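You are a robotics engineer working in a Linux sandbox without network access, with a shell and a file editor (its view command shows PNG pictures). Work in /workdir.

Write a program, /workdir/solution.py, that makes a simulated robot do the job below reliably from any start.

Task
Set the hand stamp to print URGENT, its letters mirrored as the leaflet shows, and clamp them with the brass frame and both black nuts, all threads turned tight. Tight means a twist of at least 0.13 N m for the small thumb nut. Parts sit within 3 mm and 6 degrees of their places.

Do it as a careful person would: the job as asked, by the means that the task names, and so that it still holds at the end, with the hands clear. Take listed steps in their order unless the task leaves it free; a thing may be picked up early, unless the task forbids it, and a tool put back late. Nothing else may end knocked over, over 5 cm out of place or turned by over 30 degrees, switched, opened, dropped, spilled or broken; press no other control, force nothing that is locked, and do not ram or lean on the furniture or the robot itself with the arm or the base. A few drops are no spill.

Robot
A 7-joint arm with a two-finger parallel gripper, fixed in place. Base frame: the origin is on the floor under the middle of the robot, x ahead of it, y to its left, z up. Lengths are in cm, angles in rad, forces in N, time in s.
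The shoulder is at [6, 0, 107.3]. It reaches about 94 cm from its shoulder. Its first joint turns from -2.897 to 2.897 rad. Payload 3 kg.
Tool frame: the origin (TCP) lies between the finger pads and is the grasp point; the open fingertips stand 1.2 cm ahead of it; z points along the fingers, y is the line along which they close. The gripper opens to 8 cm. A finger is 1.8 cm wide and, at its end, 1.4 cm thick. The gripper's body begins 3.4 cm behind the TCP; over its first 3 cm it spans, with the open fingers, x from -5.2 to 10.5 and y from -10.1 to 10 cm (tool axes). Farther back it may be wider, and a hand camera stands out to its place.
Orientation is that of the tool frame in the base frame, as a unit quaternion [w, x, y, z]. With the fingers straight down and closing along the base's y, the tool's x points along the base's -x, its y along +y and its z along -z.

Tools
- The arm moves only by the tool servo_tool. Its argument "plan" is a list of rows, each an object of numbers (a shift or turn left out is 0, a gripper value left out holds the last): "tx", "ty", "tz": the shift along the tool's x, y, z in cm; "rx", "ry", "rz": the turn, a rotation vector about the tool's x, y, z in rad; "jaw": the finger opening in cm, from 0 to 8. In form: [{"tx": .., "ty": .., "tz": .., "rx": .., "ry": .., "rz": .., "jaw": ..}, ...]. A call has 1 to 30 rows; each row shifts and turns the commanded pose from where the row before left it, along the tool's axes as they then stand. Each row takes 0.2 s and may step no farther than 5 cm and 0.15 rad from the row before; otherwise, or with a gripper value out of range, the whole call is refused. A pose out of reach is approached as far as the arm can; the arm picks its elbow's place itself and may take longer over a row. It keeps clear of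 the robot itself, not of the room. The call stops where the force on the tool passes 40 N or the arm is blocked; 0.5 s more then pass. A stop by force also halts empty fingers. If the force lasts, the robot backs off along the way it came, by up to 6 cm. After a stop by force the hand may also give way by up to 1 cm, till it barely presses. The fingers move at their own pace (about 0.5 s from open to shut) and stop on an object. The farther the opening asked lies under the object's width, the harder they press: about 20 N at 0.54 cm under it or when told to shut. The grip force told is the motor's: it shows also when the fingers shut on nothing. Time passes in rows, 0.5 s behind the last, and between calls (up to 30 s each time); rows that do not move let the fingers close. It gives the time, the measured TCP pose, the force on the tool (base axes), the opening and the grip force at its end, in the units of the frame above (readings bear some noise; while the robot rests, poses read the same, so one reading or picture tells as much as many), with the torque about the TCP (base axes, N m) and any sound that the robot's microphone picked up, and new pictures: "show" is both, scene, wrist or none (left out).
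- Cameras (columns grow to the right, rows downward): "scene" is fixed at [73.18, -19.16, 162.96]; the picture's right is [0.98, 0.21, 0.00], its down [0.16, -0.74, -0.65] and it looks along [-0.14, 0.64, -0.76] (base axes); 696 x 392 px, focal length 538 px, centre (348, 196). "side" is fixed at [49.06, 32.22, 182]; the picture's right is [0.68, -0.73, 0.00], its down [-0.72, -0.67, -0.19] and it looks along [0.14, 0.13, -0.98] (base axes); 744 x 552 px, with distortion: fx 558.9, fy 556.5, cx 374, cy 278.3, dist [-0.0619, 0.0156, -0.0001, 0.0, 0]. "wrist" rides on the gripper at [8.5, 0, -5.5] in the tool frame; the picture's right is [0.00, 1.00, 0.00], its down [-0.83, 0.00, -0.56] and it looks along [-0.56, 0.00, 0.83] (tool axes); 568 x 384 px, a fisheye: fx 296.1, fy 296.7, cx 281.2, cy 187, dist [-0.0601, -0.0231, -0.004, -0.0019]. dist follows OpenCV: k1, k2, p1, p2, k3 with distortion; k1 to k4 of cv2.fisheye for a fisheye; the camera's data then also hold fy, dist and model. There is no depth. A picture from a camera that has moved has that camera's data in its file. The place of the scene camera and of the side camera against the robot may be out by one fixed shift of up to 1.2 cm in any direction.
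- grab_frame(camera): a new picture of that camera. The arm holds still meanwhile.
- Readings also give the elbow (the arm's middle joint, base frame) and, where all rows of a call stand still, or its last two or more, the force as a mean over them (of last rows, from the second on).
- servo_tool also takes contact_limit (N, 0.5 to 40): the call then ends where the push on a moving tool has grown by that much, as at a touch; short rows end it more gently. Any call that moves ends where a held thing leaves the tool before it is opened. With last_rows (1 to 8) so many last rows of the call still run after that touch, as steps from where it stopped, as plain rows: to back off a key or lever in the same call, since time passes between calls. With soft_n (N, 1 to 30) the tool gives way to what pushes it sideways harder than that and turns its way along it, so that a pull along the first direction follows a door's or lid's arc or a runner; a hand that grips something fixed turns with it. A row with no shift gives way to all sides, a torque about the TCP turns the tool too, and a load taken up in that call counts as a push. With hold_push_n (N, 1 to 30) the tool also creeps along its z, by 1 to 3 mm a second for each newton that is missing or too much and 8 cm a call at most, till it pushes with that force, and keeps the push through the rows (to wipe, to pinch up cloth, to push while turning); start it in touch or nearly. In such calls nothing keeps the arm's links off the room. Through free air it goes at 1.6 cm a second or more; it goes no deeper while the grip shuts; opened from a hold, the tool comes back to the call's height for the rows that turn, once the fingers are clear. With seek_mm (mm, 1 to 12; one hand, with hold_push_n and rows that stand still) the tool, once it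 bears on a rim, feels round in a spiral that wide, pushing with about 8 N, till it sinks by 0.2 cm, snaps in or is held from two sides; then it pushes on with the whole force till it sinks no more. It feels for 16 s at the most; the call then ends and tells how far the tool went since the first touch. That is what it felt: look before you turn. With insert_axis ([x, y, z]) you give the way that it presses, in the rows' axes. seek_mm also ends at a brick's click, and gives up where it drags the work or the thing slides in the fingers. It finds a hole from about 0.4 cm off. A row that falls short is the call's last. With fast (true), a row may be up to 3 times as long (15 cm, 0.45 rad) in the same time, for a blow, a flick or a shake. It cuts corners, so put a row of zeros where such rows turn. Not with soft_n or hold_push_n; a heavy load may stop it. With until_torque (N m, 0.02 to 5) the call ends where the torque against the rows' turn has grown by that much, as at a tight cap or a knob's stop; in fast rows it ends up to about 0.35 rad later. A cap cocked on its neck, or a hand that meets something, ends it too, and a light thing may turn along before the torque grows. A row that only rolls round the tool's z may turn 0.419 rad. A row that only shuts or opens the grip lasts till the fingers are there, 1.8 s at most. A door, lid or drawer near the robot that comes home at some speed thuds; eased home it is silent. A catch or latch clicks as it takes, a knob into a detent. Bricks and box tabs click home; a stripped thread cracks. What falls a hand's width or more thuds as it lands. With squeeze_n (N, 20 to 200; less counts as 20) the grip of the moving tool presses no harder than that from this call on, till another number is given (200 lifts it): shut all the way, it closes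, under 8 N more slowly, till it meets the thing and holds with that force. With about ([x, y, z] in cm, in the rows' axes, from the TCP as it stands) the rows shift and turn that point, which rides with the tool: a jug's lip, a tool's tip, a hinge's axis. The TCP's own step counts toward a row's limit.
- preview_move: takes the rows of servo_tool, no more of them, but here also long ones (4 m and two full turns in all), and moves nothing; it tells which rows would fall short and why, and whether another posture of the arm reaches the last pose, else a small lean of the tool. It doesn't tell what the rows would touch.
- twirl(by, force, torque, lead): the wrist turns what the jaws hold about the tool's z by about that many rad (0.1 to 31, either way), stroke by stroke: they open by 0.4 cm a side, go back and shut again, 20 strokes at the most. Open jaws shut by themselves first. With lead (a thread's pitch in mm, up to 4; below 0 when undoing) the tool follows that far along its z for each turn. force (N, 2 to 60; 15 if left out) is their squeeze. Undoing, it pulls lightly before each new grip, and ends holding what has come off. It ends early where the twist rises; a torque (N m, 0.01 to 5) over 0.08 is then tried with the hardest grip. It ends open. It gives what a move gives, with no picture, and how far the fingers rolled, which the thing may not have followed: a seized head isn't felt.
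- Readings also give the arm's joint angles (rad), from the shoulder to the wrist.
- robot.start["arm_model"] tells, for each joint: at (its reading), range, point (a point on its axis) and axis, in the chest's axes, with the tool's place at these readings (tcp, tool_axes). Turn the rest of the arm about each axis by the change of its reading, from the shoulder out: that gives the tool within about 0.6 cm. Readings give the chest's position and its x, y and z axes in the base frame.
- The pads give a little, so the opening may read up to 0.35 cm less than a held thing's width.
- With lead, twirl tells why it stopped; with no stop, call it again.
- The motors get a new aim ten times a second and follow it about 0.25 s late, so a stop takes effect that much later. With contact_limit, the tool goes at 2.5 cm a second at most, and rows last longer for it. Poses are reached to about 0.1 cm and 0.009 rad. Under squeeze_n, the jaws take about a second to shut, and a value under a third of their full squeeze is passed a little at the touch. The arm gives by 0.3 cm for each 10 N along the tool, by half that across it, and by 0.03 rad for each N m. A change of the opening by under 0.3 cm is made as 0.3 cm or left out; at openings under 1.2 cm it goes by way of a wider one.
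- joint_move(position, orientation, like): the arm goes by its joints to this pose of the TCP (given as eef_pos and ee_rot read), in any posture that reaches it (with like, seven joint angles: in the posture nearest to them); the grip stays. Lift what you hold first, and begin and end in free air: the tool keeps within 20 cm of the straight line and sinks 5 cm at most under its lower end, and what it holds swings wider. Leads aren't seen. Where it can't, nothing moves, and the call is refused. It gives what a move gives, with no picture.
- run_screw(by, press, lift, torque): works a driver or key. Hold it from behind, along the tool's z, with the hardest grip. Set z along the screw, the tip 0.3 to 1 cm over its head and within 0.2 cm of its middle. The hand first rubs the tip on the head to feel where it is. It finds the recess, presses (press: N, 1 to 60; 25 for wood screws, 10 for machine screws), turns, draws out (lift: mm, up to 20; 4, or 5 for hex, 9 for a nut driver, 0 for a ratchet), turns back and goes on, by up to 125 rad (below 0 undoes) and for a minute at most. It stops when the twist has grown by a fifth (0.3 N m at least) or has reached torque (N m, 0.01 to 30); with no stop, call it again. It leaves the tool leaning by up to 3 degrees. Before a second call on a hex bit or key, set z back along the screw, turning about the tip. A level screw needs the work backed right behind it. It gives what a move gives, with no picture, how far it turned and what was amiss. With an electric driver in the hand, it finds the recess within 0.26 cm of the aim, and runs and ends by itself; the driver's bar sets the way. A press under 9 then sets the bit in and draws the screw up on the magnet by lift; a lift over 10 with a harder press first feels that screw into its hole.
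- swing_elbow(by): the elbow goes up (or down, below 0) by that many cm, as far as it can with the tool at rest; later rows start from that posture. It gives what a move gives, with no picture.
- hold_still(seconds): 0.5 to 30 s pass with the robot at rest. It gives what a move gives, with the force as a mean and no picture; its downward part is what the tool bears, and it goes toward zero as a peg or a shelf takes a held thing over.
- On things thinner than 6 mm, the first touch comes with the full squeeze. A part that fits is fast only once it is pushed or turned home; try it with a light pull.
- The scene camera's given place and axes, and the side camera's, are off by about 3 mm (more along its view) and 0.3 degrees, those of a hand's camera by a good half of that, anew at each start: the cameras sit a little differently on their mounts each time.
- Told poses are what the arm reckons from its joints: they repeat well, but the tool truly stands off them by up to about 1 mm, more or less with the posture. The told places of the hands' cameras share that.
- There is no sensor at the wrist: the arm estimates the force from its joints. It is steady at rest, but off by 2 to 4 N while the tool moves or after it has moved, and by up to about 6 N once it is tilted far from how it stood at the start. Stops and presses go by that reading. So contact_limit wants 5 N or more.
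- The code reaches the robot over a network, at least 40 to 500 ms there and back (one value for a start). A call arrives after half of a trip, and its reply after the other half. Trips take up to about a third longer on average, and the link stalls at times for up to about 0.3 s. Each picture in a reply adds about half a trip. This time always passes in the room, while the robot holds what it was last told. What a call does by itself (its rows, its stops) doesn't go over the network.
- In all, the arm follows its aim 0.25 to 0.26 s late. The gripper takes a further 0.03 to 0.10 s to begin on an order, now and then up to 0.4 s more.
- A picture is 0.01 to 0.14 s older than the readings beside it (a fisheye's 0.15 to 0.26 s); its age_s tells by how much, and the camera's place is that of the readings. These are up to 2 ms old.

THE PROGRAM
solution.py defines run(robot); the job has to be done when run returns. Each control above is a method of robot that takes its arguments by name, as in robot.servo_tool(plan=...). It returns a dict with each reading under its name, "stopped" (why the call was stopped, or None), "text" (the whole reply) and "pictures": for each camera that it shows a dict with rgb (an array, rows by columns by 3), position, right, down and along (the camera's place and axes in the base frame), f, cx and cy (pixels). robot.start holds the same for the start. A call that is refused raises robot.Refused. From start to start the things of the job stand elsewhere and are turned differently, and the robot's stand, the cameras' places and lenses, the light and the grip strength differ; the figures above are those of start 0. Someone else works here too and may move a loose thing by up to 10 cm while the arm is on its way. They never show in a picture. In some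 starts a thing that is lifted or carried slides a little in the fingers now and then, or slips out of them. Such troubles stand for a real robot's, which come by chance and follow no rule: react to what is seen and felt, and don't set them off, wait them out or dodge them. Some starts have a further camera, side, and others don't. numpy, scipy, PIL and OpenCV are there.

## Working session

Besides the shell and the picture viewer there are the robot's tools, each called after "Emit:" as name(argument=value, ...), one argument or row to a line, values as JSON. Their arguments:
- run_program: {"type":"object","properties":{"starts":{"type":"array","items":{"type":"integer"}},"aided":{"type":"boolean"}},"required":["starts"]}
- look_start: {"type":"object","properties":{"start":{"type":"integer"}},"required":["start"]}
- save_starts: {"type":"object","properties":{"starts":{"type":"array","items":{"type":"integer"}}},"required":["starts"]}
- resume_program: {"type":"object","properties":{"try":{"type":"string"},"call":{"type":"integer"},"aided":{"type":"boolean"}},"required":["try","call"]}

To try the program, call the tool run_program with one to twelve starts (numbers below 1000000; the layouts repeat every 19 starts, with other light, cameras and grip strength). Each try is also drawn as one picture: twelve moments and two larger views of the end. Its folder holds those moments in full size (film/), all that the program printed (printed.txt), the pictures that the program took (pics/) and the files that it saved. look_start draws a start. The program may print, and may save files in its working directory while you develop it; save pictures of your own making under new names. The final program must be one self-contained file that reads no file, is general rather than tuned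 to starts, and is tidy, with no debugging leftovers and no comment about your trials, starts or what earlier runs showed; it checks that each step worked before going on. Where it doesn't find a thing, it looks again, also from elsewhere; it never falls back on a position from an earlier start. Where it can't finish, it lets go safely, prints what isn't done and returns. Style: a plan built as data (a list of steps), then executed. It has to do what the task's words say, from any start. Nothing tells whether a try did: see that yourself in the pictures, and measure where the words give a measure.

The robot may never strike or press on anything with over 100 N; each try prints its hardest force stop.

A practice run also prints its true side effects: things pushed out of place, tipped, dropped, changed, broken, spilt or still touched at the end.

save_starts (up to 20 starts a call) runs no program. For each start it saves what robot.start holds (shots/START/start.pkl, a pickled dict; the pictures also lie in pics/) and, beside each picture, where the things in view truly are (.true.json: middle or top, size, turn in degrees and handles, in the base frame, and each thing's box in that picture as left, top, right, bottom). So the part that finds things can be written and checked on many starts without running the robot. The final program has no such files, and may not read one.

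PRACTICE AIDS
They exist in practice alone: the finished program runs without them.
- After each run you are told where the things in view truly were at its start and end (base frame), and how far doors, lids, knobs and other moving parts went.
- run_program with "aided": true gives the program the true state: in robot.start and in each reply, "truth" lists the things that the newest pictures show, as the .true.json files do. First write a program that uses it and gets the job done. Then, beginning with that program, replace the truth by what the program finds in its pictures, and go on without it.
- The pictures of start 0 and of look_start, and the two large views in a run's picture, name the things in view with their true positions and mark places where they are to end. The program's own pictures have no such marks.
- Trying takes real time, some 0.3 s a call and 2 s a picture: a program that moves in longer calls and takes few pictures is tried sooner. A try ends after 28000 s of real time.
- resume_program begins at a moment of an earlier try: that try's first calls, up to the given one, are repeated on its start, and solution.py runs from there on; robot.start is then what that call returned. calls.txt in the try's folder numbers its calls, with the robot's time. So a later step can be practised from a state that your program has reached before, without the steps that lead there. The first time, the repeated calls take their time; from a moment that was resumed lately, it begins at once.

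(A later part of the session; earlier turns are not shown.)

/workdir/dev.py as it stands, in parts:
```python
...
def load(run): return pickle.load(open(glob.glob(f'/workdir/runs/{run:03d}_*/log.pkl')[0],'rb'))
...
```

View /workdir/v/a.png

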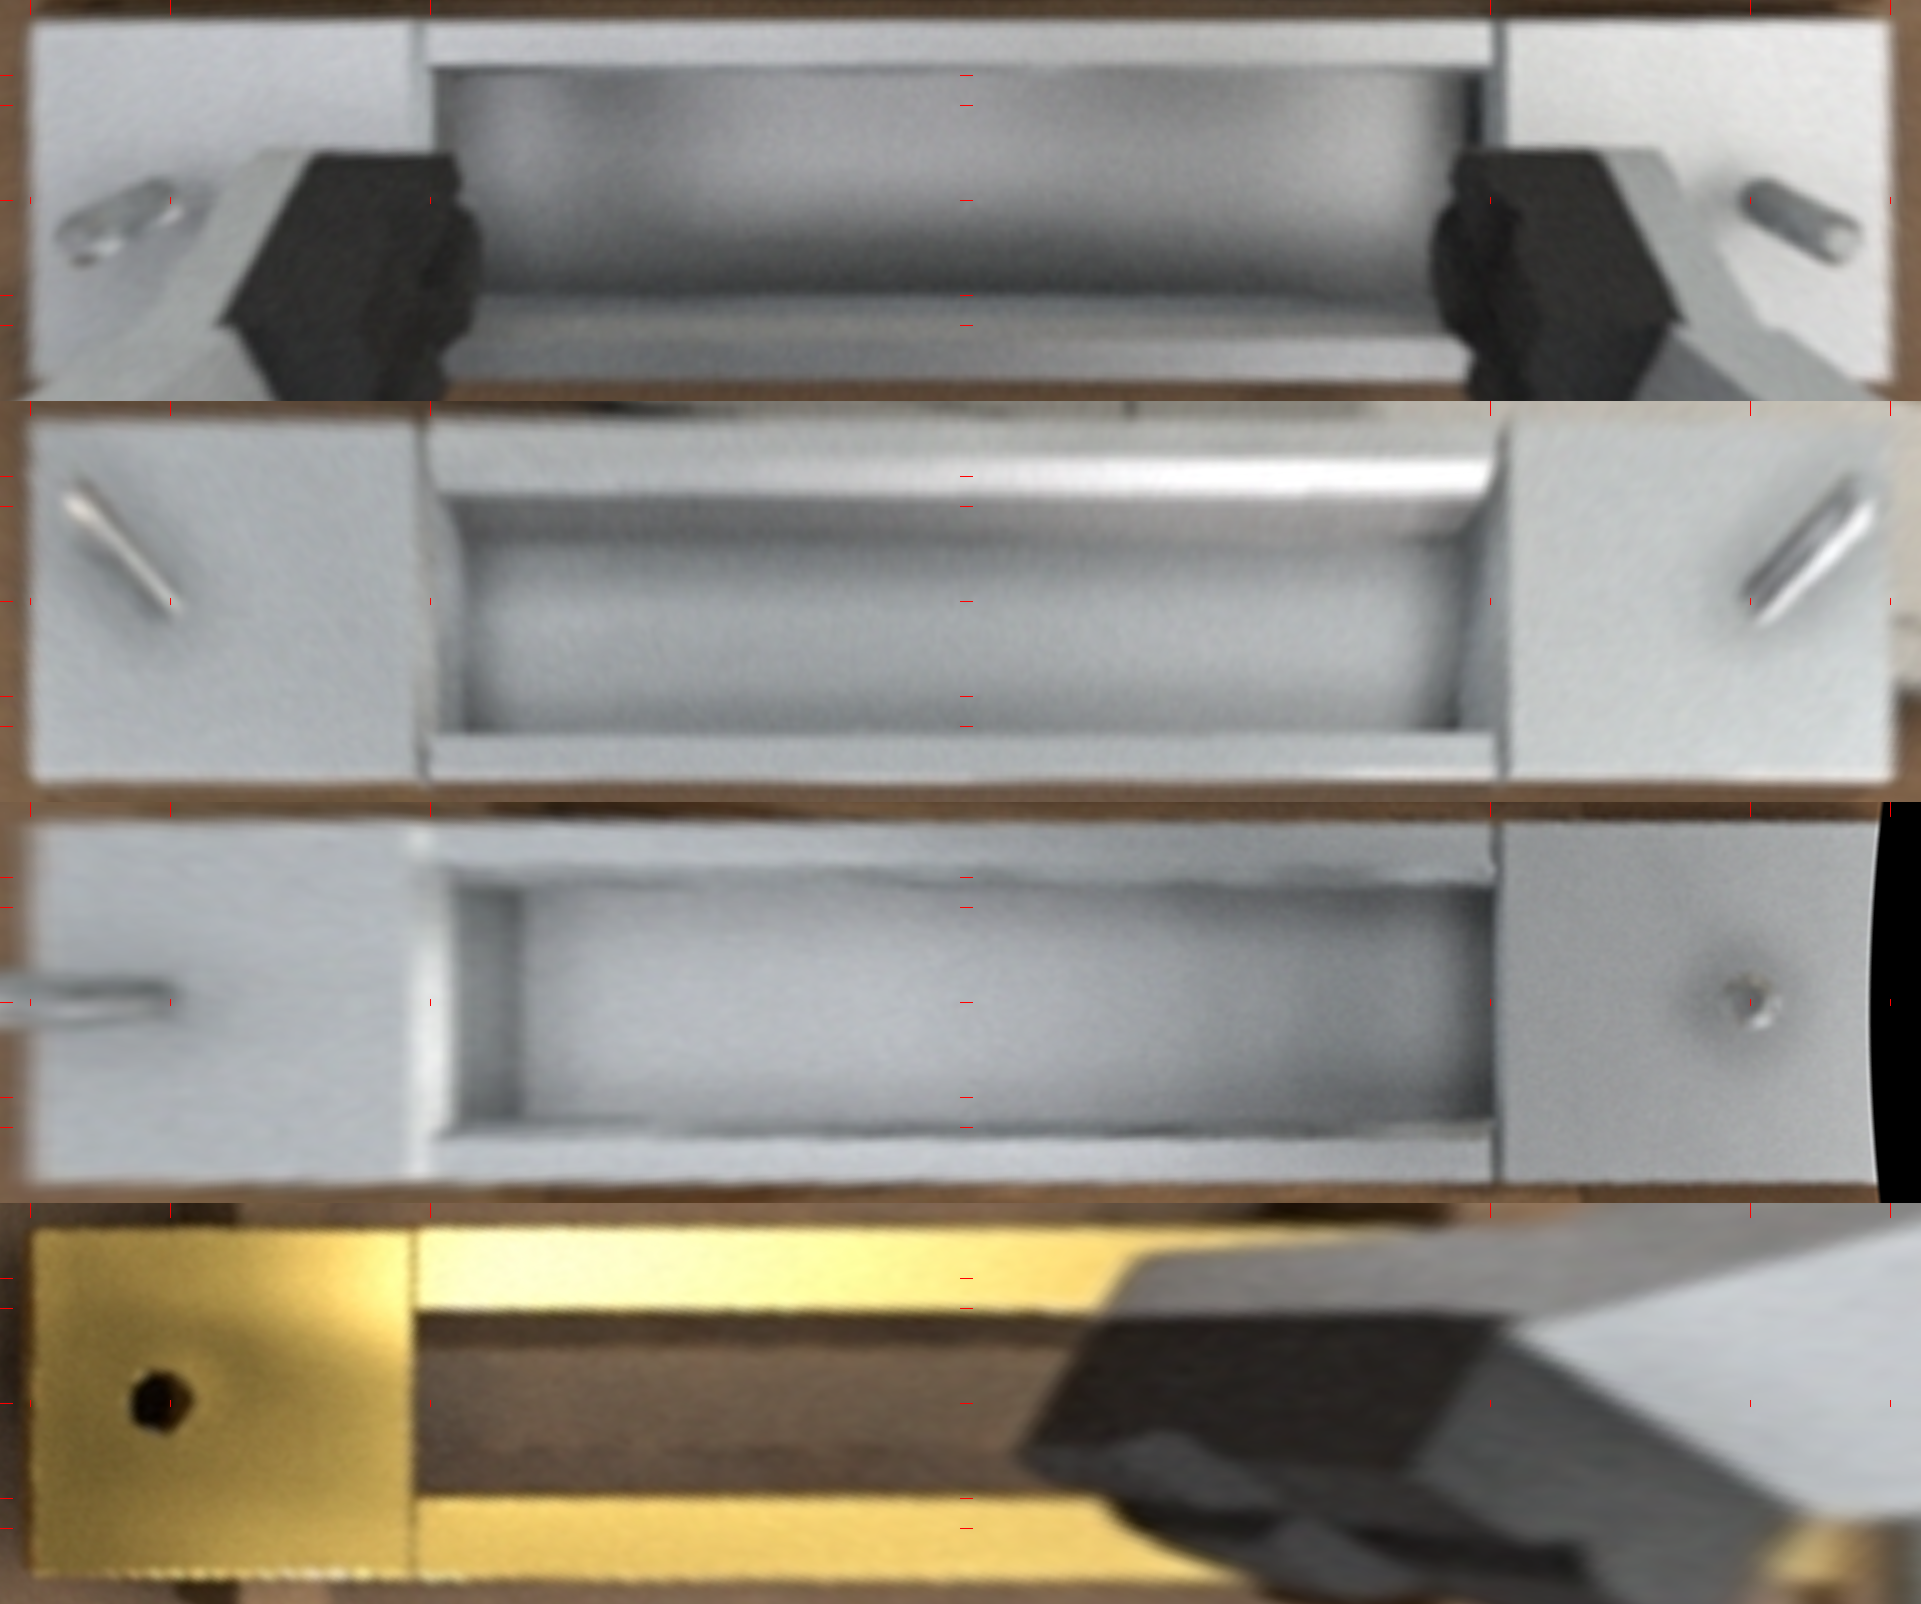

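View /workdir/v/b.png

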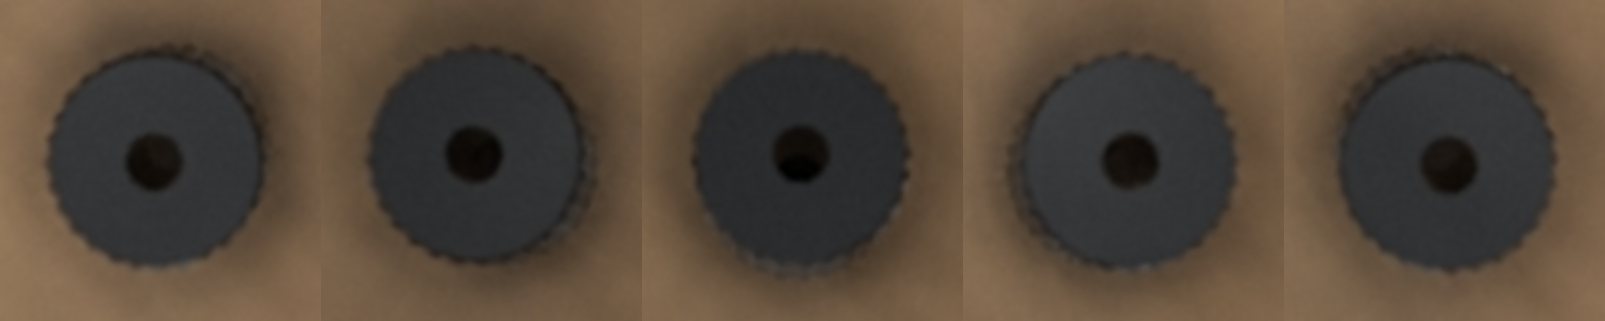

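```bash
cd /workdir && ls && ls src runs && wc -l src/*.py *.py && cat src/10_geom.py src/20_view.py
```

```text
base.py
cam.py
dev.py
edge.py
ex1.py
ex2.py
ex3.py
ex4.py
glyphs.pkl
lst.py
m1.py
m2.py
m3.py
m4.py
m5.py
m6.py
m7.py
m8.py
mont.py
pics
runs
shots
solution.py
src
start0
v
runs:
002_start18
003_start18
004_start18
005_start14

src:
10_geom.py
20_view.py
25_calib.py
30_arm.py
dbg.py
  113 src/10_geom.py
  186 src/20_view.py
   22 src/25_calib.py
   85 src/30_arm.py
   14 src/dbg.py
   31 base.py
   23 cam.py
   16 dev.py
   33 edge.py
   31 ex1.py
   23 ex2.py
   19 ex3.py
   22 ex4.py
   11 lst.py
   20 m1.py
   21 m2.py
   13 m3.py
   42 m4.py
   41 m5.py
    9 m6.py
   55 m7.py
   31 m8.py
    8 mont.py
  234 solution.py
 1103 total
import itertools
from dataclasses import dataclass

import cv2
import numpy as np
from scipy import ndimage
from scipy.spatial.transform import Rotation

DEG = np.pi / 180


class Trouble(Exception):
    """A step did not work out."""


# ---------------------------------------------------------------- poses

def pose(shift=(0, 0, 0), turn=(0, 0, 0)):
    """A 4 x 4 pose from a shift and a rotation vector."""
    T = np.eye(4)
    T[:3, :3] = cv2.Rodrigues(np.array(turn, float))[0]
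    T[:3, 3] = shift
    return T


def at(x=0.0, y=0.0, z=0.0, yaw=0.0):
    return pose((x, y, z), (0, 0, yaw))


def inv(T):
    return np.linalg.inv(T)


def put(T, points):
    return np.asarray(points, float) @ T[:3, :3].T + T[:3, 3]


def turn_of(T):
    return Rotation.from_matrix(T[:3, :3]).as_rotvec()


def yaw_of(T):
    return np.arctan2(T[1, 0], T[0, 0])


def tilt_of(T):
    return np.arccos(np.clip(T[2, 2], -1, 1))


def apart(A, B):
    return np.linalg.norm(A[:3, 3] - B[:3, 3])


def level(T, z):
    """The pose set upright at height z."""
    return at(T[0, 3], T[1, 3], z, yaw_of(T))


def wrap(angle):
    return (angle + np.pi) % (2 * np.pi) - np.pi


class Box:
    """A box, given by its spans along the axes of a pose."""

    def __init__(self, xs, ys, zs, T=np.eye(4)):
        spans = np.array([xs, ys, zs], float)
        self.half = np.abs(spans[:, 1] - spans[:, 0]) / 2
        self.T = T @ pose(spans.mean(1))

    def moved(self, T):
        return Box(*np.outer(self.half, (-1, 1)), T @ self.T)

    def local(self, points):
        return (points - self.T[:3, 3]) @ self.T[:3, :3]

    def distance(self, points):
        out = np.abs(self.local(points)) - self.half
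        return np.linalg.norm(np.maximum(out, 0), axis=-1) + np.minimum(out.max(-1), 0)

    def skin(self, step):
        """Points all over the box."""
        axes = [np.linspace(-h, h, int(np.ceil(2 * h / step)) + 1) for h in self.half]
        grid = np.stack(np.meshgrid(*axes), -1).reshape(-1, 3)
        return put(self.T, grid[(np.abs(grid) > self.half - 1e-6).any(1)])

    def hides(self, eye, points):
        """Which points the box hides from the eye."""
        a = self.local(eye)
        d = self.local(points) - a + 1e-9
        t0, t1 = (-self.half - a) / d, (self.half - a) / d
        enter, leave = np.minimum(t0, t1).max(-1), np.maximum(t0, t1).min(-1)
        return (enter < leave) & (leave > 0) & (enter < 0.995)


# ---------------------------------------------------------------- the hand

TIP = 1.2
DOWN = pose(turn=(0, np.pi, 0))
MOUNT = pose((8.5, 0, -5.5), (0, -0.5976, 0)) @ at(yaw=np.pi / 2)
HAND = [Box((-2.6, 2.6), (-10.1, 10.1), (-11, -3.4)), Box((-5.3, -2.6), (-1.7, 1.7), (-9, -3.9))]
STALK = [Box((2.6, 10.6), (-1.8, 1.8), (-11, -3.9)), Box((-6, 6), (-9, 9), (-24, -11))]


def fingers(gap):
    """The two fingers as boxes in the tool frame."""
    boxes = []
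    for side in (-1, 1):
        y = side * (gap / 2 + np.array([0, 1.4, 0.7, 2.1, 2.7]))
        boxes += [Box((-0.9, 0.9), y[[0, 1]], (-0.75, TIP)),
                  Box((-1.0, 1.0), y[[2, 3]], (-1.6, -0.75)),
                  Box((-1.05, 1.05), y[[2, 4]], (-3.4, -1.6))]
    return boxes


# ---------------------------------------------------------------- pictures

TONES = {
    'grey': lambda r, g, b: (r + g + b) / 3,
    'blue': lambda r, g, b: b,
    'red': lambda r, g, b: 200 * (r - g) / (r + g + 10),
    'brass': lambda r, g, b: 400 * (g - 0.6 * r - 0.4 * b) / (r + g + 10),
    'wood': lambda r, g, b: 200 * (r - b) / (r + b + 40),
}


class View:
    """A picture of the hand's fisheye camera, with what hides the scene from it."""

    def __init__(self, picture, eye, blockers=()):
        self.rgb = picture['rgb'].astype(np.float32)
        self.focal = np.array([picture['f'], picture['fy']])
        self.centre = np.array([picture['cx'], picture['cy']])
        self.lens = np.r_[picture['dist'][::-1], 1]
        self.eye = eye
        self.place = eye[:3, 3]
        self.blockers = list(blockers)
        self.tones = {}

    def tone(self, name):
        if name not in self.tones:
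            self.tones[name] = TONES[name](*np.moveaxis(self.rgb, 2, 0))
        return self.tones[name]

    def project(self, points):
        q = (points - self.place) @ self.eye[:3, :3]
        r = np.hypot(q[..., 0], q[..., 1]) + 1e-9
        angle = np.minimum(np.arctan2(r, q[..., 2]), 1.3)
        return self.centre + self.focal * q[..., :2] * (angle * np.polyval(self.lens, angle ** 2) / r)[..., None]

    def on_plane(self, pixels, z):
        """Where the pixels' rays meet the level plane at height z."""
        q = (np.asarray(pixels, float) - self.centre) / self.focal
        r = np.linalg.norm(q, axis=-1, keepdims=True) + 1e-9
        angle = r
        for _ in range(8):
            angle = r / np.polyval(self.lens, np.minimum(angle, 1.3) ** 2)
        rays = np.concatenate([q / r * np.sin(angle), np.cos(angle)], -1) @ self.eye[:3, :3].T
        return self.place + rays * (z - self.place[2]) / np.minimum(rays[..., 2:], -0.05)

    def sees(self, points, margin=4):
        uv = self.project(points)
        seen = (uv > margin).all(-1) & (uv < np.array(self.rgb.shape[1::-1]) - margin).all(-1)
        seen &= np.linalg.norm(uv - self.centre, axis=-1) < 280 - margin
        for box in self.blockers:
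            seen &= ~box.hides(self.place, points)
        return seen

    def sample(self, tone, uv):
        return ndimage.map_coordinates(self.tone(tone), [uv[..., 1], uv[..., 0]], order=1, mode='nearest')


def grid(T, half_x, half_y, step):
    """Points on the xy plane of a pose; rows run along its y."""
    x, y = (np.arange(-round(h / step), round(h / step) + 1) * step for h in (half_x, half_y))
    x, y = np.meshgrid(x, y)
    return put(T, np.stack([x, y, 0 * x], -1))


class Outline:
    """Edges of a flat face that stands out in one tone, anticlockwise round it.

    With a wall, the face is the top of a prism that shows in the same tone all over."""

    def __init__(self, loops, z, tone, sign=1, wall=0.0, step=0.25, trim=0.15, closed=True):
        self.loops = [np.array(loop, float) for loop in loops]
        self.z, self.tone, self.sign, self.wall = z, tone, sign, wall
        points, along = [], []
        for loop in self.loops:
            for a, b in zip(loop, np.roll(loop, -1, 0) if closed else loop[1:]):
                length = np.linalg.norm(b - a)
                count = int(max(length - 2 * trim, 0) / step) + 1
                for s in length / 2 + (np.arange(count) - (count - 1) / 2) * step:
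                    points.append([*(a + (b - a) * s / length), z])
                    along.append([*(b - a) / length, 0])
        self.points, self.along = np.array(points), np.array(along)
        self.out = np.cross(self.along, [0, 0, 1])
        if wall:
            self.mask = np.zeros((400, 400), np.uint8)
            cv2.fillPoly(self.mask, [np.int32(np.round(loop * 100 + 200)) for loop in self.loops], 1)

    def covers(self, points, eye):
        """Whether the prism is seen from the eye (own frame) in line with these points."""
        covered = np.zeros(points.shape[:-1], bool)
        for z in np.linspace(self.z - self.wall, self.z, 4):
            q = eye[:2] + (points - eye)[..., :2] * (z - eye[2]) / (points[..., 2:] - eye[2])
            q = np.clip(np.round(q * 100 + 200), 0, 399).astype(int)
            covered |= self.mask[q[..., 1], q[..., 0]] > 0
        return covered

    def visible(self, eye):
        """The points of the silhouette, seen from the eye (own frame), and which of them count."""
        points = self.points.copy()
        if not self.wall:
            return points, np.full(len(points), eye[2] > self.z)
        points[((eye - points) * self.out).sum(1) > 0, 2] -= self.wall
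        clear = ~self.covers(points + 0.03 * self.out, eye) & ~self.covers(points + 0.1 * self.out, eye)
        return points, clear & (eye[2] > self.z)


def rectangle(x, y):
    return [(-x, -y), (x, -y), (x, y), (-x, y)]


def circle(radius, x=0.0, count=24):
    a = np.arange(count) * 2 * np.pi / count
    return np.c_[x + radius * np.cos(a), radius * np.sin(a)] / [1, 1] + np.c_[np.cos(a), np.sin(a)] * radius * (1 / np.cos(np.pi / count) - 1)


def find_edges(view, tone, sign, points, along, out, reach):
    """For each model point, the steepest fall of the tone across its edge, within reach pixels."""
    uv = view.project(points)
    tangent = view.project(points + 0.01 * along) - uv
    normal = tangent[:, ::-1] * [1, -1] / (np.linalg.norm(tangent, axis=1, keepdims=True) + 1e-12)
    normal *= np.sign(((view.project(points + 0.01 * out) - uv) * normal).sum(1, keepdims=True))
    s = np.arange(-reach - 2, reach + 2.01, 0.25)
    slope = 4 * ndimage.gaussian_filter1d(view.sample(tone, uv[:, None] + s[:, None] * normal[:, None]), 3, order=1)
    slope = -sign * slope if sign else np.abs(slope)
    k = np.argmax((slope * (1 - 0.4 * (s / reach) ** 2))[:, 8:-8], 1) + 8
    i = np.arange(len(k))
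    for _ in range(2):
        k = np.clip(k + np.argmax([slope[i, k - 1], slope[i, k] + 1e-6, slope[i, k + 1]], 0) - 1, 7, len(s) - 8)
    a, b, c = slope[i, k - 1], slope[i, k], slope[i, k + 1]
    offset = s[k] + 0.25 * np.clip((a - c) / (2 * (a - 2 * b + c) - 1e-9), -1, 1)
    return uv + offset[:, None] * normal, normal, np.where((b >= a) & (b >= c), b, 0)


def solve(residuals, spread, start=None, rounds=4):
    """Robust least squares on pixel residuals, with each unknown held near 0 by its spread."""
    spread = np.asarray(spread, float)
    free = np.flatnonzero(spread)
    x = np.zeros(len(spread)) if start is None else start.copy()
    r = residuals(x)
    J = np.array([(residuals(x + 1e-4 * np.eye(len(x))[k]) - r) / 1e-4 for k in free]).T
    for _ in range(rounds):
        weight = 1 / (1 + (r / max(0.3, 1.5 * np.median(np.abs(r)))) ** 2)
        prior = 1 / spread[free] ** 2
        step = np.linalg.solve((J.T * weight) @ J + np.diag(prior), -(J.T * weight) @ r - prior * x[free])
        x[free] += step
        r = r + J @ step
    return x, r


FLAT = (1, 1, 0, 0, 0, 0.3)
RAISED = (1, 1, 0.5, 0, 0, 0.3)
FREE = (1, 1, 0.5, 0.2, 0.2, 0.3)


def fit(outlines, guess, views, spread=FLAT, reaches=(5, 3, 2, 2), floor=4):
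    """Moves a model from its guessed pose onto the edges in the views.

    The spread tells how far each of its own six axes may give. Returns the pose and the share of
    the visible edge points that agree with it."""
    x, share = np.zeros(7), 0.0
    T = guess
    for reach in reaches:
        found, expected = [], 0
        for view, line in itertools.product(views, outlines):
            points, ok = line.visible(put(inv(T), view.place))
            ok = ok & view.sees(put(T, points))
            if not ok.any():
                continue
            expected += ok.sum()
            uv, normal, strength = find_edges(view, line.tone, line.sign, put(T, points[ok]),
                                              line.along[ok] @ T[:3, :3].T, line.out[ok] @ T[:3, :3].T, reach)
            good = strength > floor
            found.append((view, points[ok][good], uv[good], normal[good]))
        if sum(len(f[1]) for f in found) < 10:
            return T, 0.0

        def residuals(x):
            moved = guess @ pose(x[:3], x[3:6])
            return np.concatenate([((v.project(put(moved, p)) - uv) * n).sum(1) for v, p, uv, n in found]) + x[6]

        x, r = solve(residuals, (*spread, 0.3), x)
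        T = guess @ pose(x[:3], x[3:6])
        share = (np.abs(r) < 0.8).sum() / expected
    fit.last = (x, r, expected)
    return T, share
```

```bash
cd /workdir && cat src/25_calib.py src/30_arm.py src/dbg.py dev.py lst.py mont.py; cat experiment.py 2>/dev/null | head -120
```

```text
def find_mount(picture):
    """The hand camera's pose in the tool frame, from the borders of the wide open finger pads."""
    points, along, out = [], [], []
    for side, s in itertools.product((-1, 1), np.linspace(-0.6, 0.6, 12)):
        points += [(0.95, side * (4.885 - 0.017 * s), 0.3 + s), (s, side * 4.74, -0.645)]
        along += [(0, 0, 1), (1, 0, 0)]
        out += [(0, side, 0)] * 2
    points, along, out = (np.array(a, float) for a in (points, along, out))

    def view(x):
        return View(picture, pose(x[:3]) @ MOUNT @ pose(turn=x[3:]))

    x = np.zeros(6)
    for reach in (14, 8, 3, 2):
        uv, normal, strength = find_edges(view(x), 'grey', -1, points, along, out, reach)
        good = strength > 4
        if good.sum() < 30:
            return None
        x, r = solve(lambda x: ((view(x).project(points) - uv) * normal).sum(1)[good], [1] * 3 + [0.003] * 3, x)
    return view(x).eye if np.percentile(np.abs(r), 80) < 0.7 else None


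# ---------------------------------------------------------------- the arm

SHOULDER = np.array([6.0, 0.0, 107.3])
STILL = {'tx': 0.0}


def bearing(point):
    return np.arctan2(point[1] - SHOULDER[1], point[0] - SHOULDER[0])


def split(T):
    """A tool pose as place, lean and twist; the twist is counted as the last joint can take it."""
    axis = np.cross([0, 0, -1], T[:3, 2])
    lean = axis / (np.linalg.norm(axis) + 1e-12) * np.arccos(np.clip(-T[2, 2], -1, 1))
    twist = yaw_of(pose(turn=-lean) @ T @ DOWN)
    middle = bearing(T[:3, 3]) + 45 * DEG
    return np.r_[T[:3, 3], lean[:2], middle + wrap(twist - middle)]


def join(v):
    return pose(v[:3], (v[3], v[4], 0)) @ at(yaw=v[5]) @ DOWN


def between(A, B, step=4.0, turn=0.13):
    """Tool poses from A (left out) to B, a row apart."""
    a, b = split(A), split(B)
    n = max(np.linalg.norm((b - a)[:3]) / step, np.linalg.norm((b - a)[3:]) * 1.1 / turn)
    return [join(a + (b - a) * s) for s in np.linspace(0, 1, int(n) + 2)[1:]]


def rows_through(start, poses):
    rows = []
    for T in poses:
        step = inv(start) @ T
        rows.append(dict(zip(('tx', 'ty', 'tz', 'rx', 'ry', 'rz'), map(float, (*step[:3, 3], *turn_of(step))))))
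        start = T
    return rows


class Arm:
    """Moves the tool to poses in the base frame and keeps the newest readings."""

    def __init__(self, robot):
        self.robot = robot
        self.mount = MOUNT
        self.note(robot.start)
        self.aim = self.pose

    def note(self, reply):
        self.reply = reply
        self.pose = pose(reply['eef_pos'], Rotation.from_quat(np.roll(reply['ee_rot'], -1)).as_rotvec())
        self.gap = reply['finger_gap']
        self.force = np.array(reply.get('mean force', reply['ft_force']), float)
        return reply

    def follow(self, poses, jaw=None, rest=0, **options):
        """Runs through the poses; tells whether it got to the end."""
        poses = list(poses) or [self.aim]
        poses += poses[-1:] * rest
        while poses:
            part, poses = poses[:30], poses[30:]
            rows = rows_through(self.aim, part)
            if jaw is not None:
                rows[0]['jaw'] = float(jaw)
            last = {} if not poses else {'show': 'none'}
            reply = self.note(self.robot.servo_tool(plan=rows, **{**options, **last}))
            self.aim = part[-1]
            if reply['stopped'] or 'out of reach' in reply['text']:
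                self.aim = self.pose
                return False
        return True

    def move(self, *poses, step=4.0, **options):
        path = [self.aim]
        for T in poses:
            path += between(path[-1], T, step)
        return self.follow(path[1:], **options)

    def reaches(self, *poses):
        path = [self.aim]
        for T in poses:
            path += between(path[-1], T, 25, 0.9)
        return 'fall short' not in self.robot.preview_move(plan=rows_through(self.aim, path[1:]))['text']


import pickle as _pk
_LOG = []
_note = Arm.note
def _n(self, reply):
    _LOG.append((getattr(self, 'tag', ''), dict(reply)))
    return _note(self, reply)
Arm.note = _n
def dump(): _pk.dump(_LOG, open('log.pkl', 'wb'))
def say(arm, tag=''):
    r = arm.reply; e = inv(arm.aim) @ arm.pose
    extra = [l for l in r['text'].split('\n') if l.split(':')[0] not in ('time_s','eef_pos','ee_rot','ft_force','ft_torque','finger_gap','grasp_force','joint angles','elbow','chest position','chest axes','mean force',"joints allow a turn about the tool's z of")]
    print(tag, 't', r['time_s'], r['eef_pos'], 'e', e[:3, 3].round(2), (turn_of(e) / DEG).round(1), 'F', arm.force, 'M', r['ft_torque'], 'gap', r['finger_gap'], r['grasp_force'], *extra)
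import pickle,glob,sys
exec(''.join(open(f).read() for f in sorted(glob.glob('/workdir/src/[0-9]*.py'))))
np.set_printoptions(precision=3,suppress=True,linewidth=170,sign=' ',floatmode='fixed')
def load(run): return pickle.load(open(glob.glob(f'/workdir/runs/{run:03d}_*/log.pkl')[0],'rb'))
def start(s): return pickle.load(open(f'/workdir/shots/{s}/start.pkl','rb'))
def tool(r): return pose(r['eef_pos'], Rotation.from_quat(np.roll(r['ee_rot'], -1)).as_rotvec())
def view(r,mount=MOUNT):
    T=tool(r); return View(r['pictures']['wrist'],T@mount,[b.moved(T) for b in fingers(r['finger_gap'])+HAND[:1]])
def save(n,im): cv2.imwrite(f'/workdir/v/{n}.png',np.clip(im[...,::-1] if im.ndim==3 else im,0,255).astype(np.uint8))
def ortho(v,T,hx,hy,st):
    uv=v.project(grid(T,hx,hy,st))[::-1].astype(np.float32); return cv2.remap(v.rgb,uv[...,0],uv[...,1],cv2.INTER_CUBIC)
def six(T): return np.r_[T[:3,3],turn_of(T)/DEG]
def tile(ims,cols):
    ims=list(ims)
    while len(ims)%cols: ims.append(ims[0]*0)
    return np.vstack([np.hstack(ims[i:i+cols]) for i in range(0,len(ims),cols)])
import json,glob,pickle,sys
for s in map(int,sys.argv[1:]):
    st=pickle.load(open(f'shots/{s}/start.pkl','rb'))
    print('---',s,st['eef_pos'],st['chest position'],list(st['pictures']), st['pictures']['scene']['position'],st['pictures']['scene']['f'], st['pictures'].get('side',{}).get('position'),st['pictures']['wrist']['f'])
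    seen={}
    for c in ['side','scene','wrist']:
        try: t=json.load(open(f'shots/{s}/pics/000_{c}.true.json'))
        except: continue
        for th in t['things']:
            seen[(th['name'],tuple(th.get('centre',th.get('top',()))))]=th
    print('   '+' | '.join(f"{th['name'].replace('letter ','').replace(' block','')} {th.get('centre')} {th.get('yaw')}" if 'centre' in th and 'size' in th else str(th) for k,th in sorted(seen.items())))
import cv2,sys,numpy as np
# mont.py out cols scale x0 y0 x1 y1 files...
o,cols,sc,x0,y0,x1,y1=sys.argv[1],int(sys.argv[2]),float(sys.argv[3]),*map(int,sys.argv[4:8])
ims=[]
for f in sys.argv[8:]:
    i=cv2.resize(cv2.imread(f)[y0:y1,x0:x1],None,fx=sc,fy=sc,interpolation=cv2.INTER_CUBIC); cv2.putText(i,f.split('/')[-1][:-4],(5,18),0,.6,(0,255,255),1); ims.append(i)
while len(ims)%cols: ims.append(ims[0]*0)
cv2.imwrite(f'v/{o}.png',np.vstack([np.hstack(ims[i:i+cols]) for i in range(0,len(ims),cols)]))
```

View /workdir/start0/pics/000_scene.png

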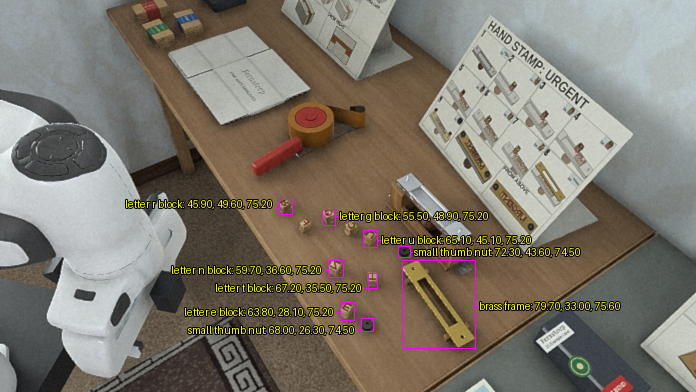

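View /workdir/start0/pics/000_side.png

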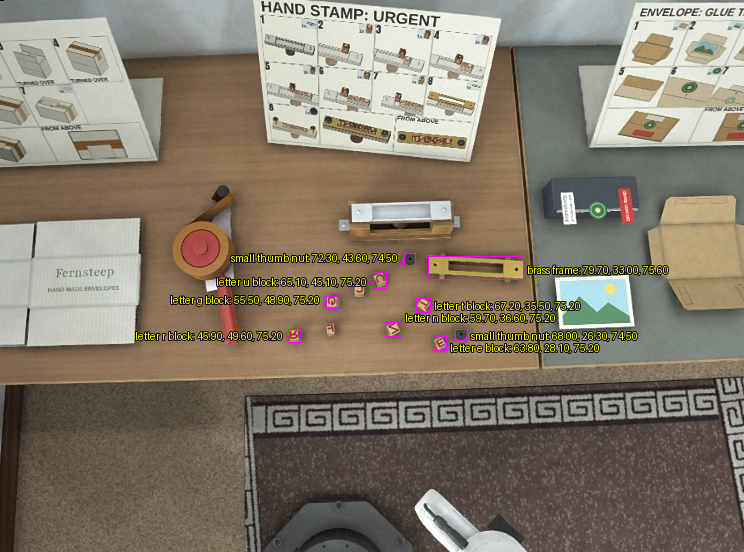

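```bash
cd /workdir && cat shots/18/pics/000_side.true.json | python3 -c "
import json,sys
t=json.load(sys.stdin)
for k,v in t.items():
    if k!='things': print(k,v)
for th in t['things']: print(th)
"; cat ex4.py; ls runs/005_start14/pics runs/004_start18/pics; cat runs/005_start14/printed.txt | cut -c1-220 | head -40
```

```text
time_s 0.0
{'name': 'letter u block', 'centre': [44.3, 43.5, 75.2], 'size': [1.8, 2.4, 2.4], 'yaw': 71.0, 'tilt': 0, 'foot_top_z': [74.0, 76.4], 'box': [414, 324, 429, 337]}
{'name': 'letter r block', 'centre': [57.2, 28.0, 75.2], 'size': [1.7, 2.4, 2.4], 'yaw': 54.0, 'tilt': 0, 'foot_top_z': [74.0, 76.4], 'box': [312, 320, 326, 332]}
{'name': 'letter g block', 'centre': [31.7, 28.2, 75.2], 'size': [1.9, 2.4, 2.4], 'yaw': -161.0, 'tilt': 0, 'foot_top_z': [74.0, 76.4], 'box': [400, 226, 414, 241]}
{'name': 'letter e block', 'centre': [51.5, 11.2, 75.2], 'size': [1.5, 2.4, 2.4], 'yaw': 27.0, 'tilt': 0, 'foot_top_z': [74.0, 76.4], 'box': [271, 243, 286, 254]}
{'name': 'letter n block', 'centre': [31.6, 42.8, 75.2], 'size': [2.0, 2.4, 2.4], 'yaw': -130.0, 'tilt': 0, 'foot_top_z': [74.0, 76.4], 'box': [455, 275, 468, 287]}
{'name': 'letter t block', 'centre': [63.1, 24.6, 75.2], 'size': [1.6, 2.4, 2.4], 'yaw': -31.0, 'tilt': 0, 'foot_top_z': [74.0, 76.4], 'box': [281, 329, 292, 342]}
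{'name': 'brass frame', 'centre': [57.4, 20.0, 75.6], 'size': [18.6, 3.6, 0.4], 'yaw': -45.0, 'tilt': 0, 'foot_top_z': [75.4, 75.8], 'box': [241, 288, 336, 309]}
{'name': 'small thumb nut', 'centre': [50.7, 17.2, 74.5], 'size': [2.2, 2.1, 1.0], 'yaw': -165.0, 'tilt': 0, 'foot_top_z': [74.0, 75.0], 'box': [297, 260, 308, 272]}
{'name': 'small thumb nut', 'centre': [38.3, 27.0, 74.5], 'size': [2.2, 2.1, 1.0], 'yaw': 21.0, 'tilt': 0, 'foot_top_z': [74.0, 75.0], 'box': [375, 248, 387, 259]}
{'name': 'letter f block', 'centre': [33.8, 34.8, 75.2], 'size': [1.4, 2.4, 2.4], 'yaw': -39.0, 'tilt': 0, 'foot_top_z': [74.0, 76.4], 'box': [420, 257, 429, 270]}
{'name': 'letter c block', 'centre': [43.2, 36.0, 75.2], 'size': [1.8, 2.4, 2.4], 'yaw': -49.0, 'tilt': 0, 'foot_top_z': [74.0, 76.4], 'box': [392, 295, 402, 307]}
{'name': 'stamp holder', 'centre': [58.7, 39.6, 79.5], 'size': [18.6, 3.6, 7.8], 'yaw': -45.0, 'tilt': 0, 'foot_top_z': [75.6, 83.4], 'box': [306, 358, 407, 382]}
{'name': 'frame rest', 'centre': [57.4, 20.0, 74.7], 'size': [14.0, 5.0, 1.4], 'yaw': -45.0, 'tilt': 0, 'foot_top_z': [74.0, 75.4], 'box': [254, 285, 325, 313]}
def run(robot):
    a=Arm(robot)
    T={t['name']:t for t in robot.start['truth']}; print(list(T))
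    P={'u':(40.2,49.4),'r':(48.9,55.3),'g':(53.8,46.2),'e':(58.4,22.7),'n':(57.1,61),'t':(46.5,45.8),'f':(44.4,38.3),'c':(53.8,39.5),'nut':(48.1,31),'frame':(67.2,26.8)}
    a.move(at(45,30,92,45*DEG)@DOWN)
    for n,c in P.items():
        az=bearing(c)
        ds=(-90,-20,50,120,190) if n not in('n','frame') else (-60,-30,0,30,60)
        if len(_LOG)%2: ds=ds[::-1]
        for k,d in enumerate(ds):
            tool=at(*c,79.3 if n!='frame' else 84,az+d*DEG)@DOWN@at(-5.5 if n!='frame' else -3)
            up=lambda T:at(z=88-T[2,3])@T
            a.tag=''
            if k==0 or n in 'gcn': a.move(up(a.aim),up(tool),jaw=0)
            a.tag=n
            if not a.move(tool,rest=2,show='wrist',contact_limit=15) : say(a,n); a.move(up(a.aim))
    a.tag=''; a.move(up(a.aim),jaw=8)
    H=at(69.3,43.1,82.2,-45*DEG)
    for yaw,lean in ((0,0),(45,0),(90,0),(90,-25),(135,0),(180,0),(180,25),(180,-25),(270,30),(0,25)):
        a.tag='holder'
        a.move(H@at(0,-3,9,yaw*DEG)@pose(turn=(0,lean*DEG,0))@DOWN,rest=2,show='wrist') or say(a,(yaw,lean))
    dump()
runs/004_start18/pics:
000_scene.json
000_scene.png
000_side.json
000_side.png
000_wrist.json
000_wrist.png
005_wrist.json
005_wrist.png
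008_wrist.json
008_wrist.png
012_wrist.json
012_wrist.png
016_wrist.json
016_wrist.png
020_wrist.json
020_wrist.png
021_wrist.json
021_wrist.png
023_wrist.json
023_wrist.png
024_wrist.json
024_wrist.png
028_wrist.json
028_wrist.png
030_wrist.json
030_wrist.png
031_wrist.json
031_wrist.png
033_wrist.json
033_wrist.png
037_wrist.json
037_wrist.png
038_wrist.json
038_wrist.png
039_wrist.json
039_wrist.png
041_wrist.json
041_wrist.png
045_wrist.json
045_wrist.png
046_wrist.json
046_wrist.png
047_wrist.json
047_wrist.png
049_wrist.json
049_wrist.png
053_wrist.json
053_wrist.png
054_wrist.json
054_wrist.png
055_wrist.json
055_wrist.png
057_wrist.json
057_wrist.png
061_wrist.json
061_wrist.png
064_wrist.json
064_wrist.png
068_wrist.json
068_wrist.png
072_wrist.json
072_wrist.png
075_wrist.json
075_wrist.png
079_wrist.json
079_wrist.png
083_wrist.json
083_wrist.png
086_wrist.json
086_wrist.png
090_wrist.json
090_wrist.png
091_wrist.json
091_wrist.png
093_wrist.json
093_wrist.png
094_wrist.json
094_wrist.png
095_wrist.json
095_wrist.png
097_wrist.json
097_wrist.png
098_wrist.json
098_wrist.png
099_wrist.json
099_wrist.png
100_wrist.json
100_wrist.png
101_wrist.json
101_wrist.png
102_wrist.json
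102_wrist.png
104_wrist.json
104_wrist.png

runs/005_start14/pics:
000_scene.json
000_scene.png
000_side.json
000_side.png
000_wrist.json
000_wrist.png
004_wrist.json
004_wrist.png
005_wrist.json
005_wrist.png
007_wrist.json
007_wrist.png
008_wrist.json
008_wrist.png
010_wrist.json
010_wrist.png
014_wrist.json
014_wrist.png
016_wrist.json
016_wrist.png
017_wrist.json
017_wrist.png
019_wrist.json
019_wrist.png
020_wrist.json
020_wrist.png
023_wrist.json
023_wrist.png
026_wrist.json
026_wrist.png
029_wrist.json
029_wrist.png
032_wrist.json
032_wrist.png
035_wrist.json
035_wrist.png
040_wrist.json
040_wrist.png
042_wrist.json
042_wrist.png
043_wrist.json
043_wrist.png
045_wrist.json
045_wrist.png
046_wrist.json
046_wrist.png
049_wrist.json
049_wrist.png
053_wrist.json
053_wrist.png
056_wrist.json
056_wrist.png
059_wrist.json
059_wrist.png
063_wrist.json
063_wrist.png
068_wrist.json
068_wrist.png
069_wrist.json
069_wrist.png
071_wrist.json
071_wrist.png
072_wrist.json
072_wrist.png
073_wrist.json
073_wrist.png
076_wrist.json
076_wrist.png
077_wrist.json
077_wrist.png
079_wrist.json
079_wrist.png
080_wrist.json
080_wrist.png
081_wrist.json
081_wrist.png
086_wrist.json
086_wrist.png
088_wrist.json
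088_wrist.png
091_wrist.json
091_wrist.png
094_wrist.json
094_wrist.png
096_wrist.json
096_wrist.png
099_wrist.json
099_wrist.png
100_wrist.json
100_wrist.png
101_wrist.json
101_wrist.png
103_wrist.json
103_wrist.png
104_wrist.json
104_wrist.png
106_wrist.json
106_wrist.png
108_wrist.json
108_wrist.png
109_wrist.json
109_wrist.png
110_wrist.json
110_wrist.png
111_wrist.json
111_wrist.png
113_wrist.json
113_wrist.png
114_wrist.json
114_wrist.png
116_wrist.json
116_wrist.png
117_wrist.json
117_wrist.png
118_wrist.json
118_wrist.png
119_wrist.json
119_wrist.png
120_wrist.json
120_wrist.png
121_wrist.json
121_wrist.png
123_wrist.json
123_wrist.png
125_wrist.json
125_wrist.png
['letter u block', 'letter r block', 'letter g block', 'letter e block', 'letter n block', 'letter t block', 'brass frame', 'small thumb nut', 'letter f block', 'letter c block', 'frame rest', 'stamp holder']
n t 133.9 [62.11, 58.05, 87.06] e [-0. -0.  0.] [ 0. -0.  0.] F [-1.8 -0.8  1.6] M [0.12, -0.01, 0.05] gap 0.0 25.2 out of reach, approached as far as the arm can: row 1 (row 1: the arm is stretched; short by 2.0 cm and 
n t 137.4 [61.93, 58.15, 87.75] e [0. 0. 0.] [-0. -0. -0.] F [-1.8 -1.1  0.5] M [0.12, 0.0, 0.17] gap 0.0 25.1 out of reach, approached as far as the arm can: row 1 (row 1: the arm is stretched; short by 1.8 cm and 0.087
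n t 140.8 [61.61, 58.56, 87.8] e [0. 0. 0.] [0. 0. 0.] F [-2.  -2.2 -0.2] M [0.22, -0.06, 0.13] gap 0.0 24.6 out of reach, approached as far as the arm can: row 1 (row 1: the arm is stretched; short by 1.0 cm and 0.087 r
n t 144.4 [60.97, 59.26, 87.49] e [0. 0. 0.] [-0. -0.  0.] F [-1.2 -1.2  2.1] M [0.12, -0.11, 0.09] gap 0.0 25.2 out of reach, approached as far as the arm can: row 1 (row 1: the arm is stretched; short by 0.4 cm and 0.0
n t 149.2 [58.85, 61.11, 86.64] e [0. 0. 0.] [-0. -0.  0.] F [-0.7 -2.   0.5] M [0.22, 0.04, -0.07] gap 0.0 24.9 out of reach, approached as far as the arm can: row 3 (row 3: the arm is stretched; short by 0.9 cm and 0.1
```

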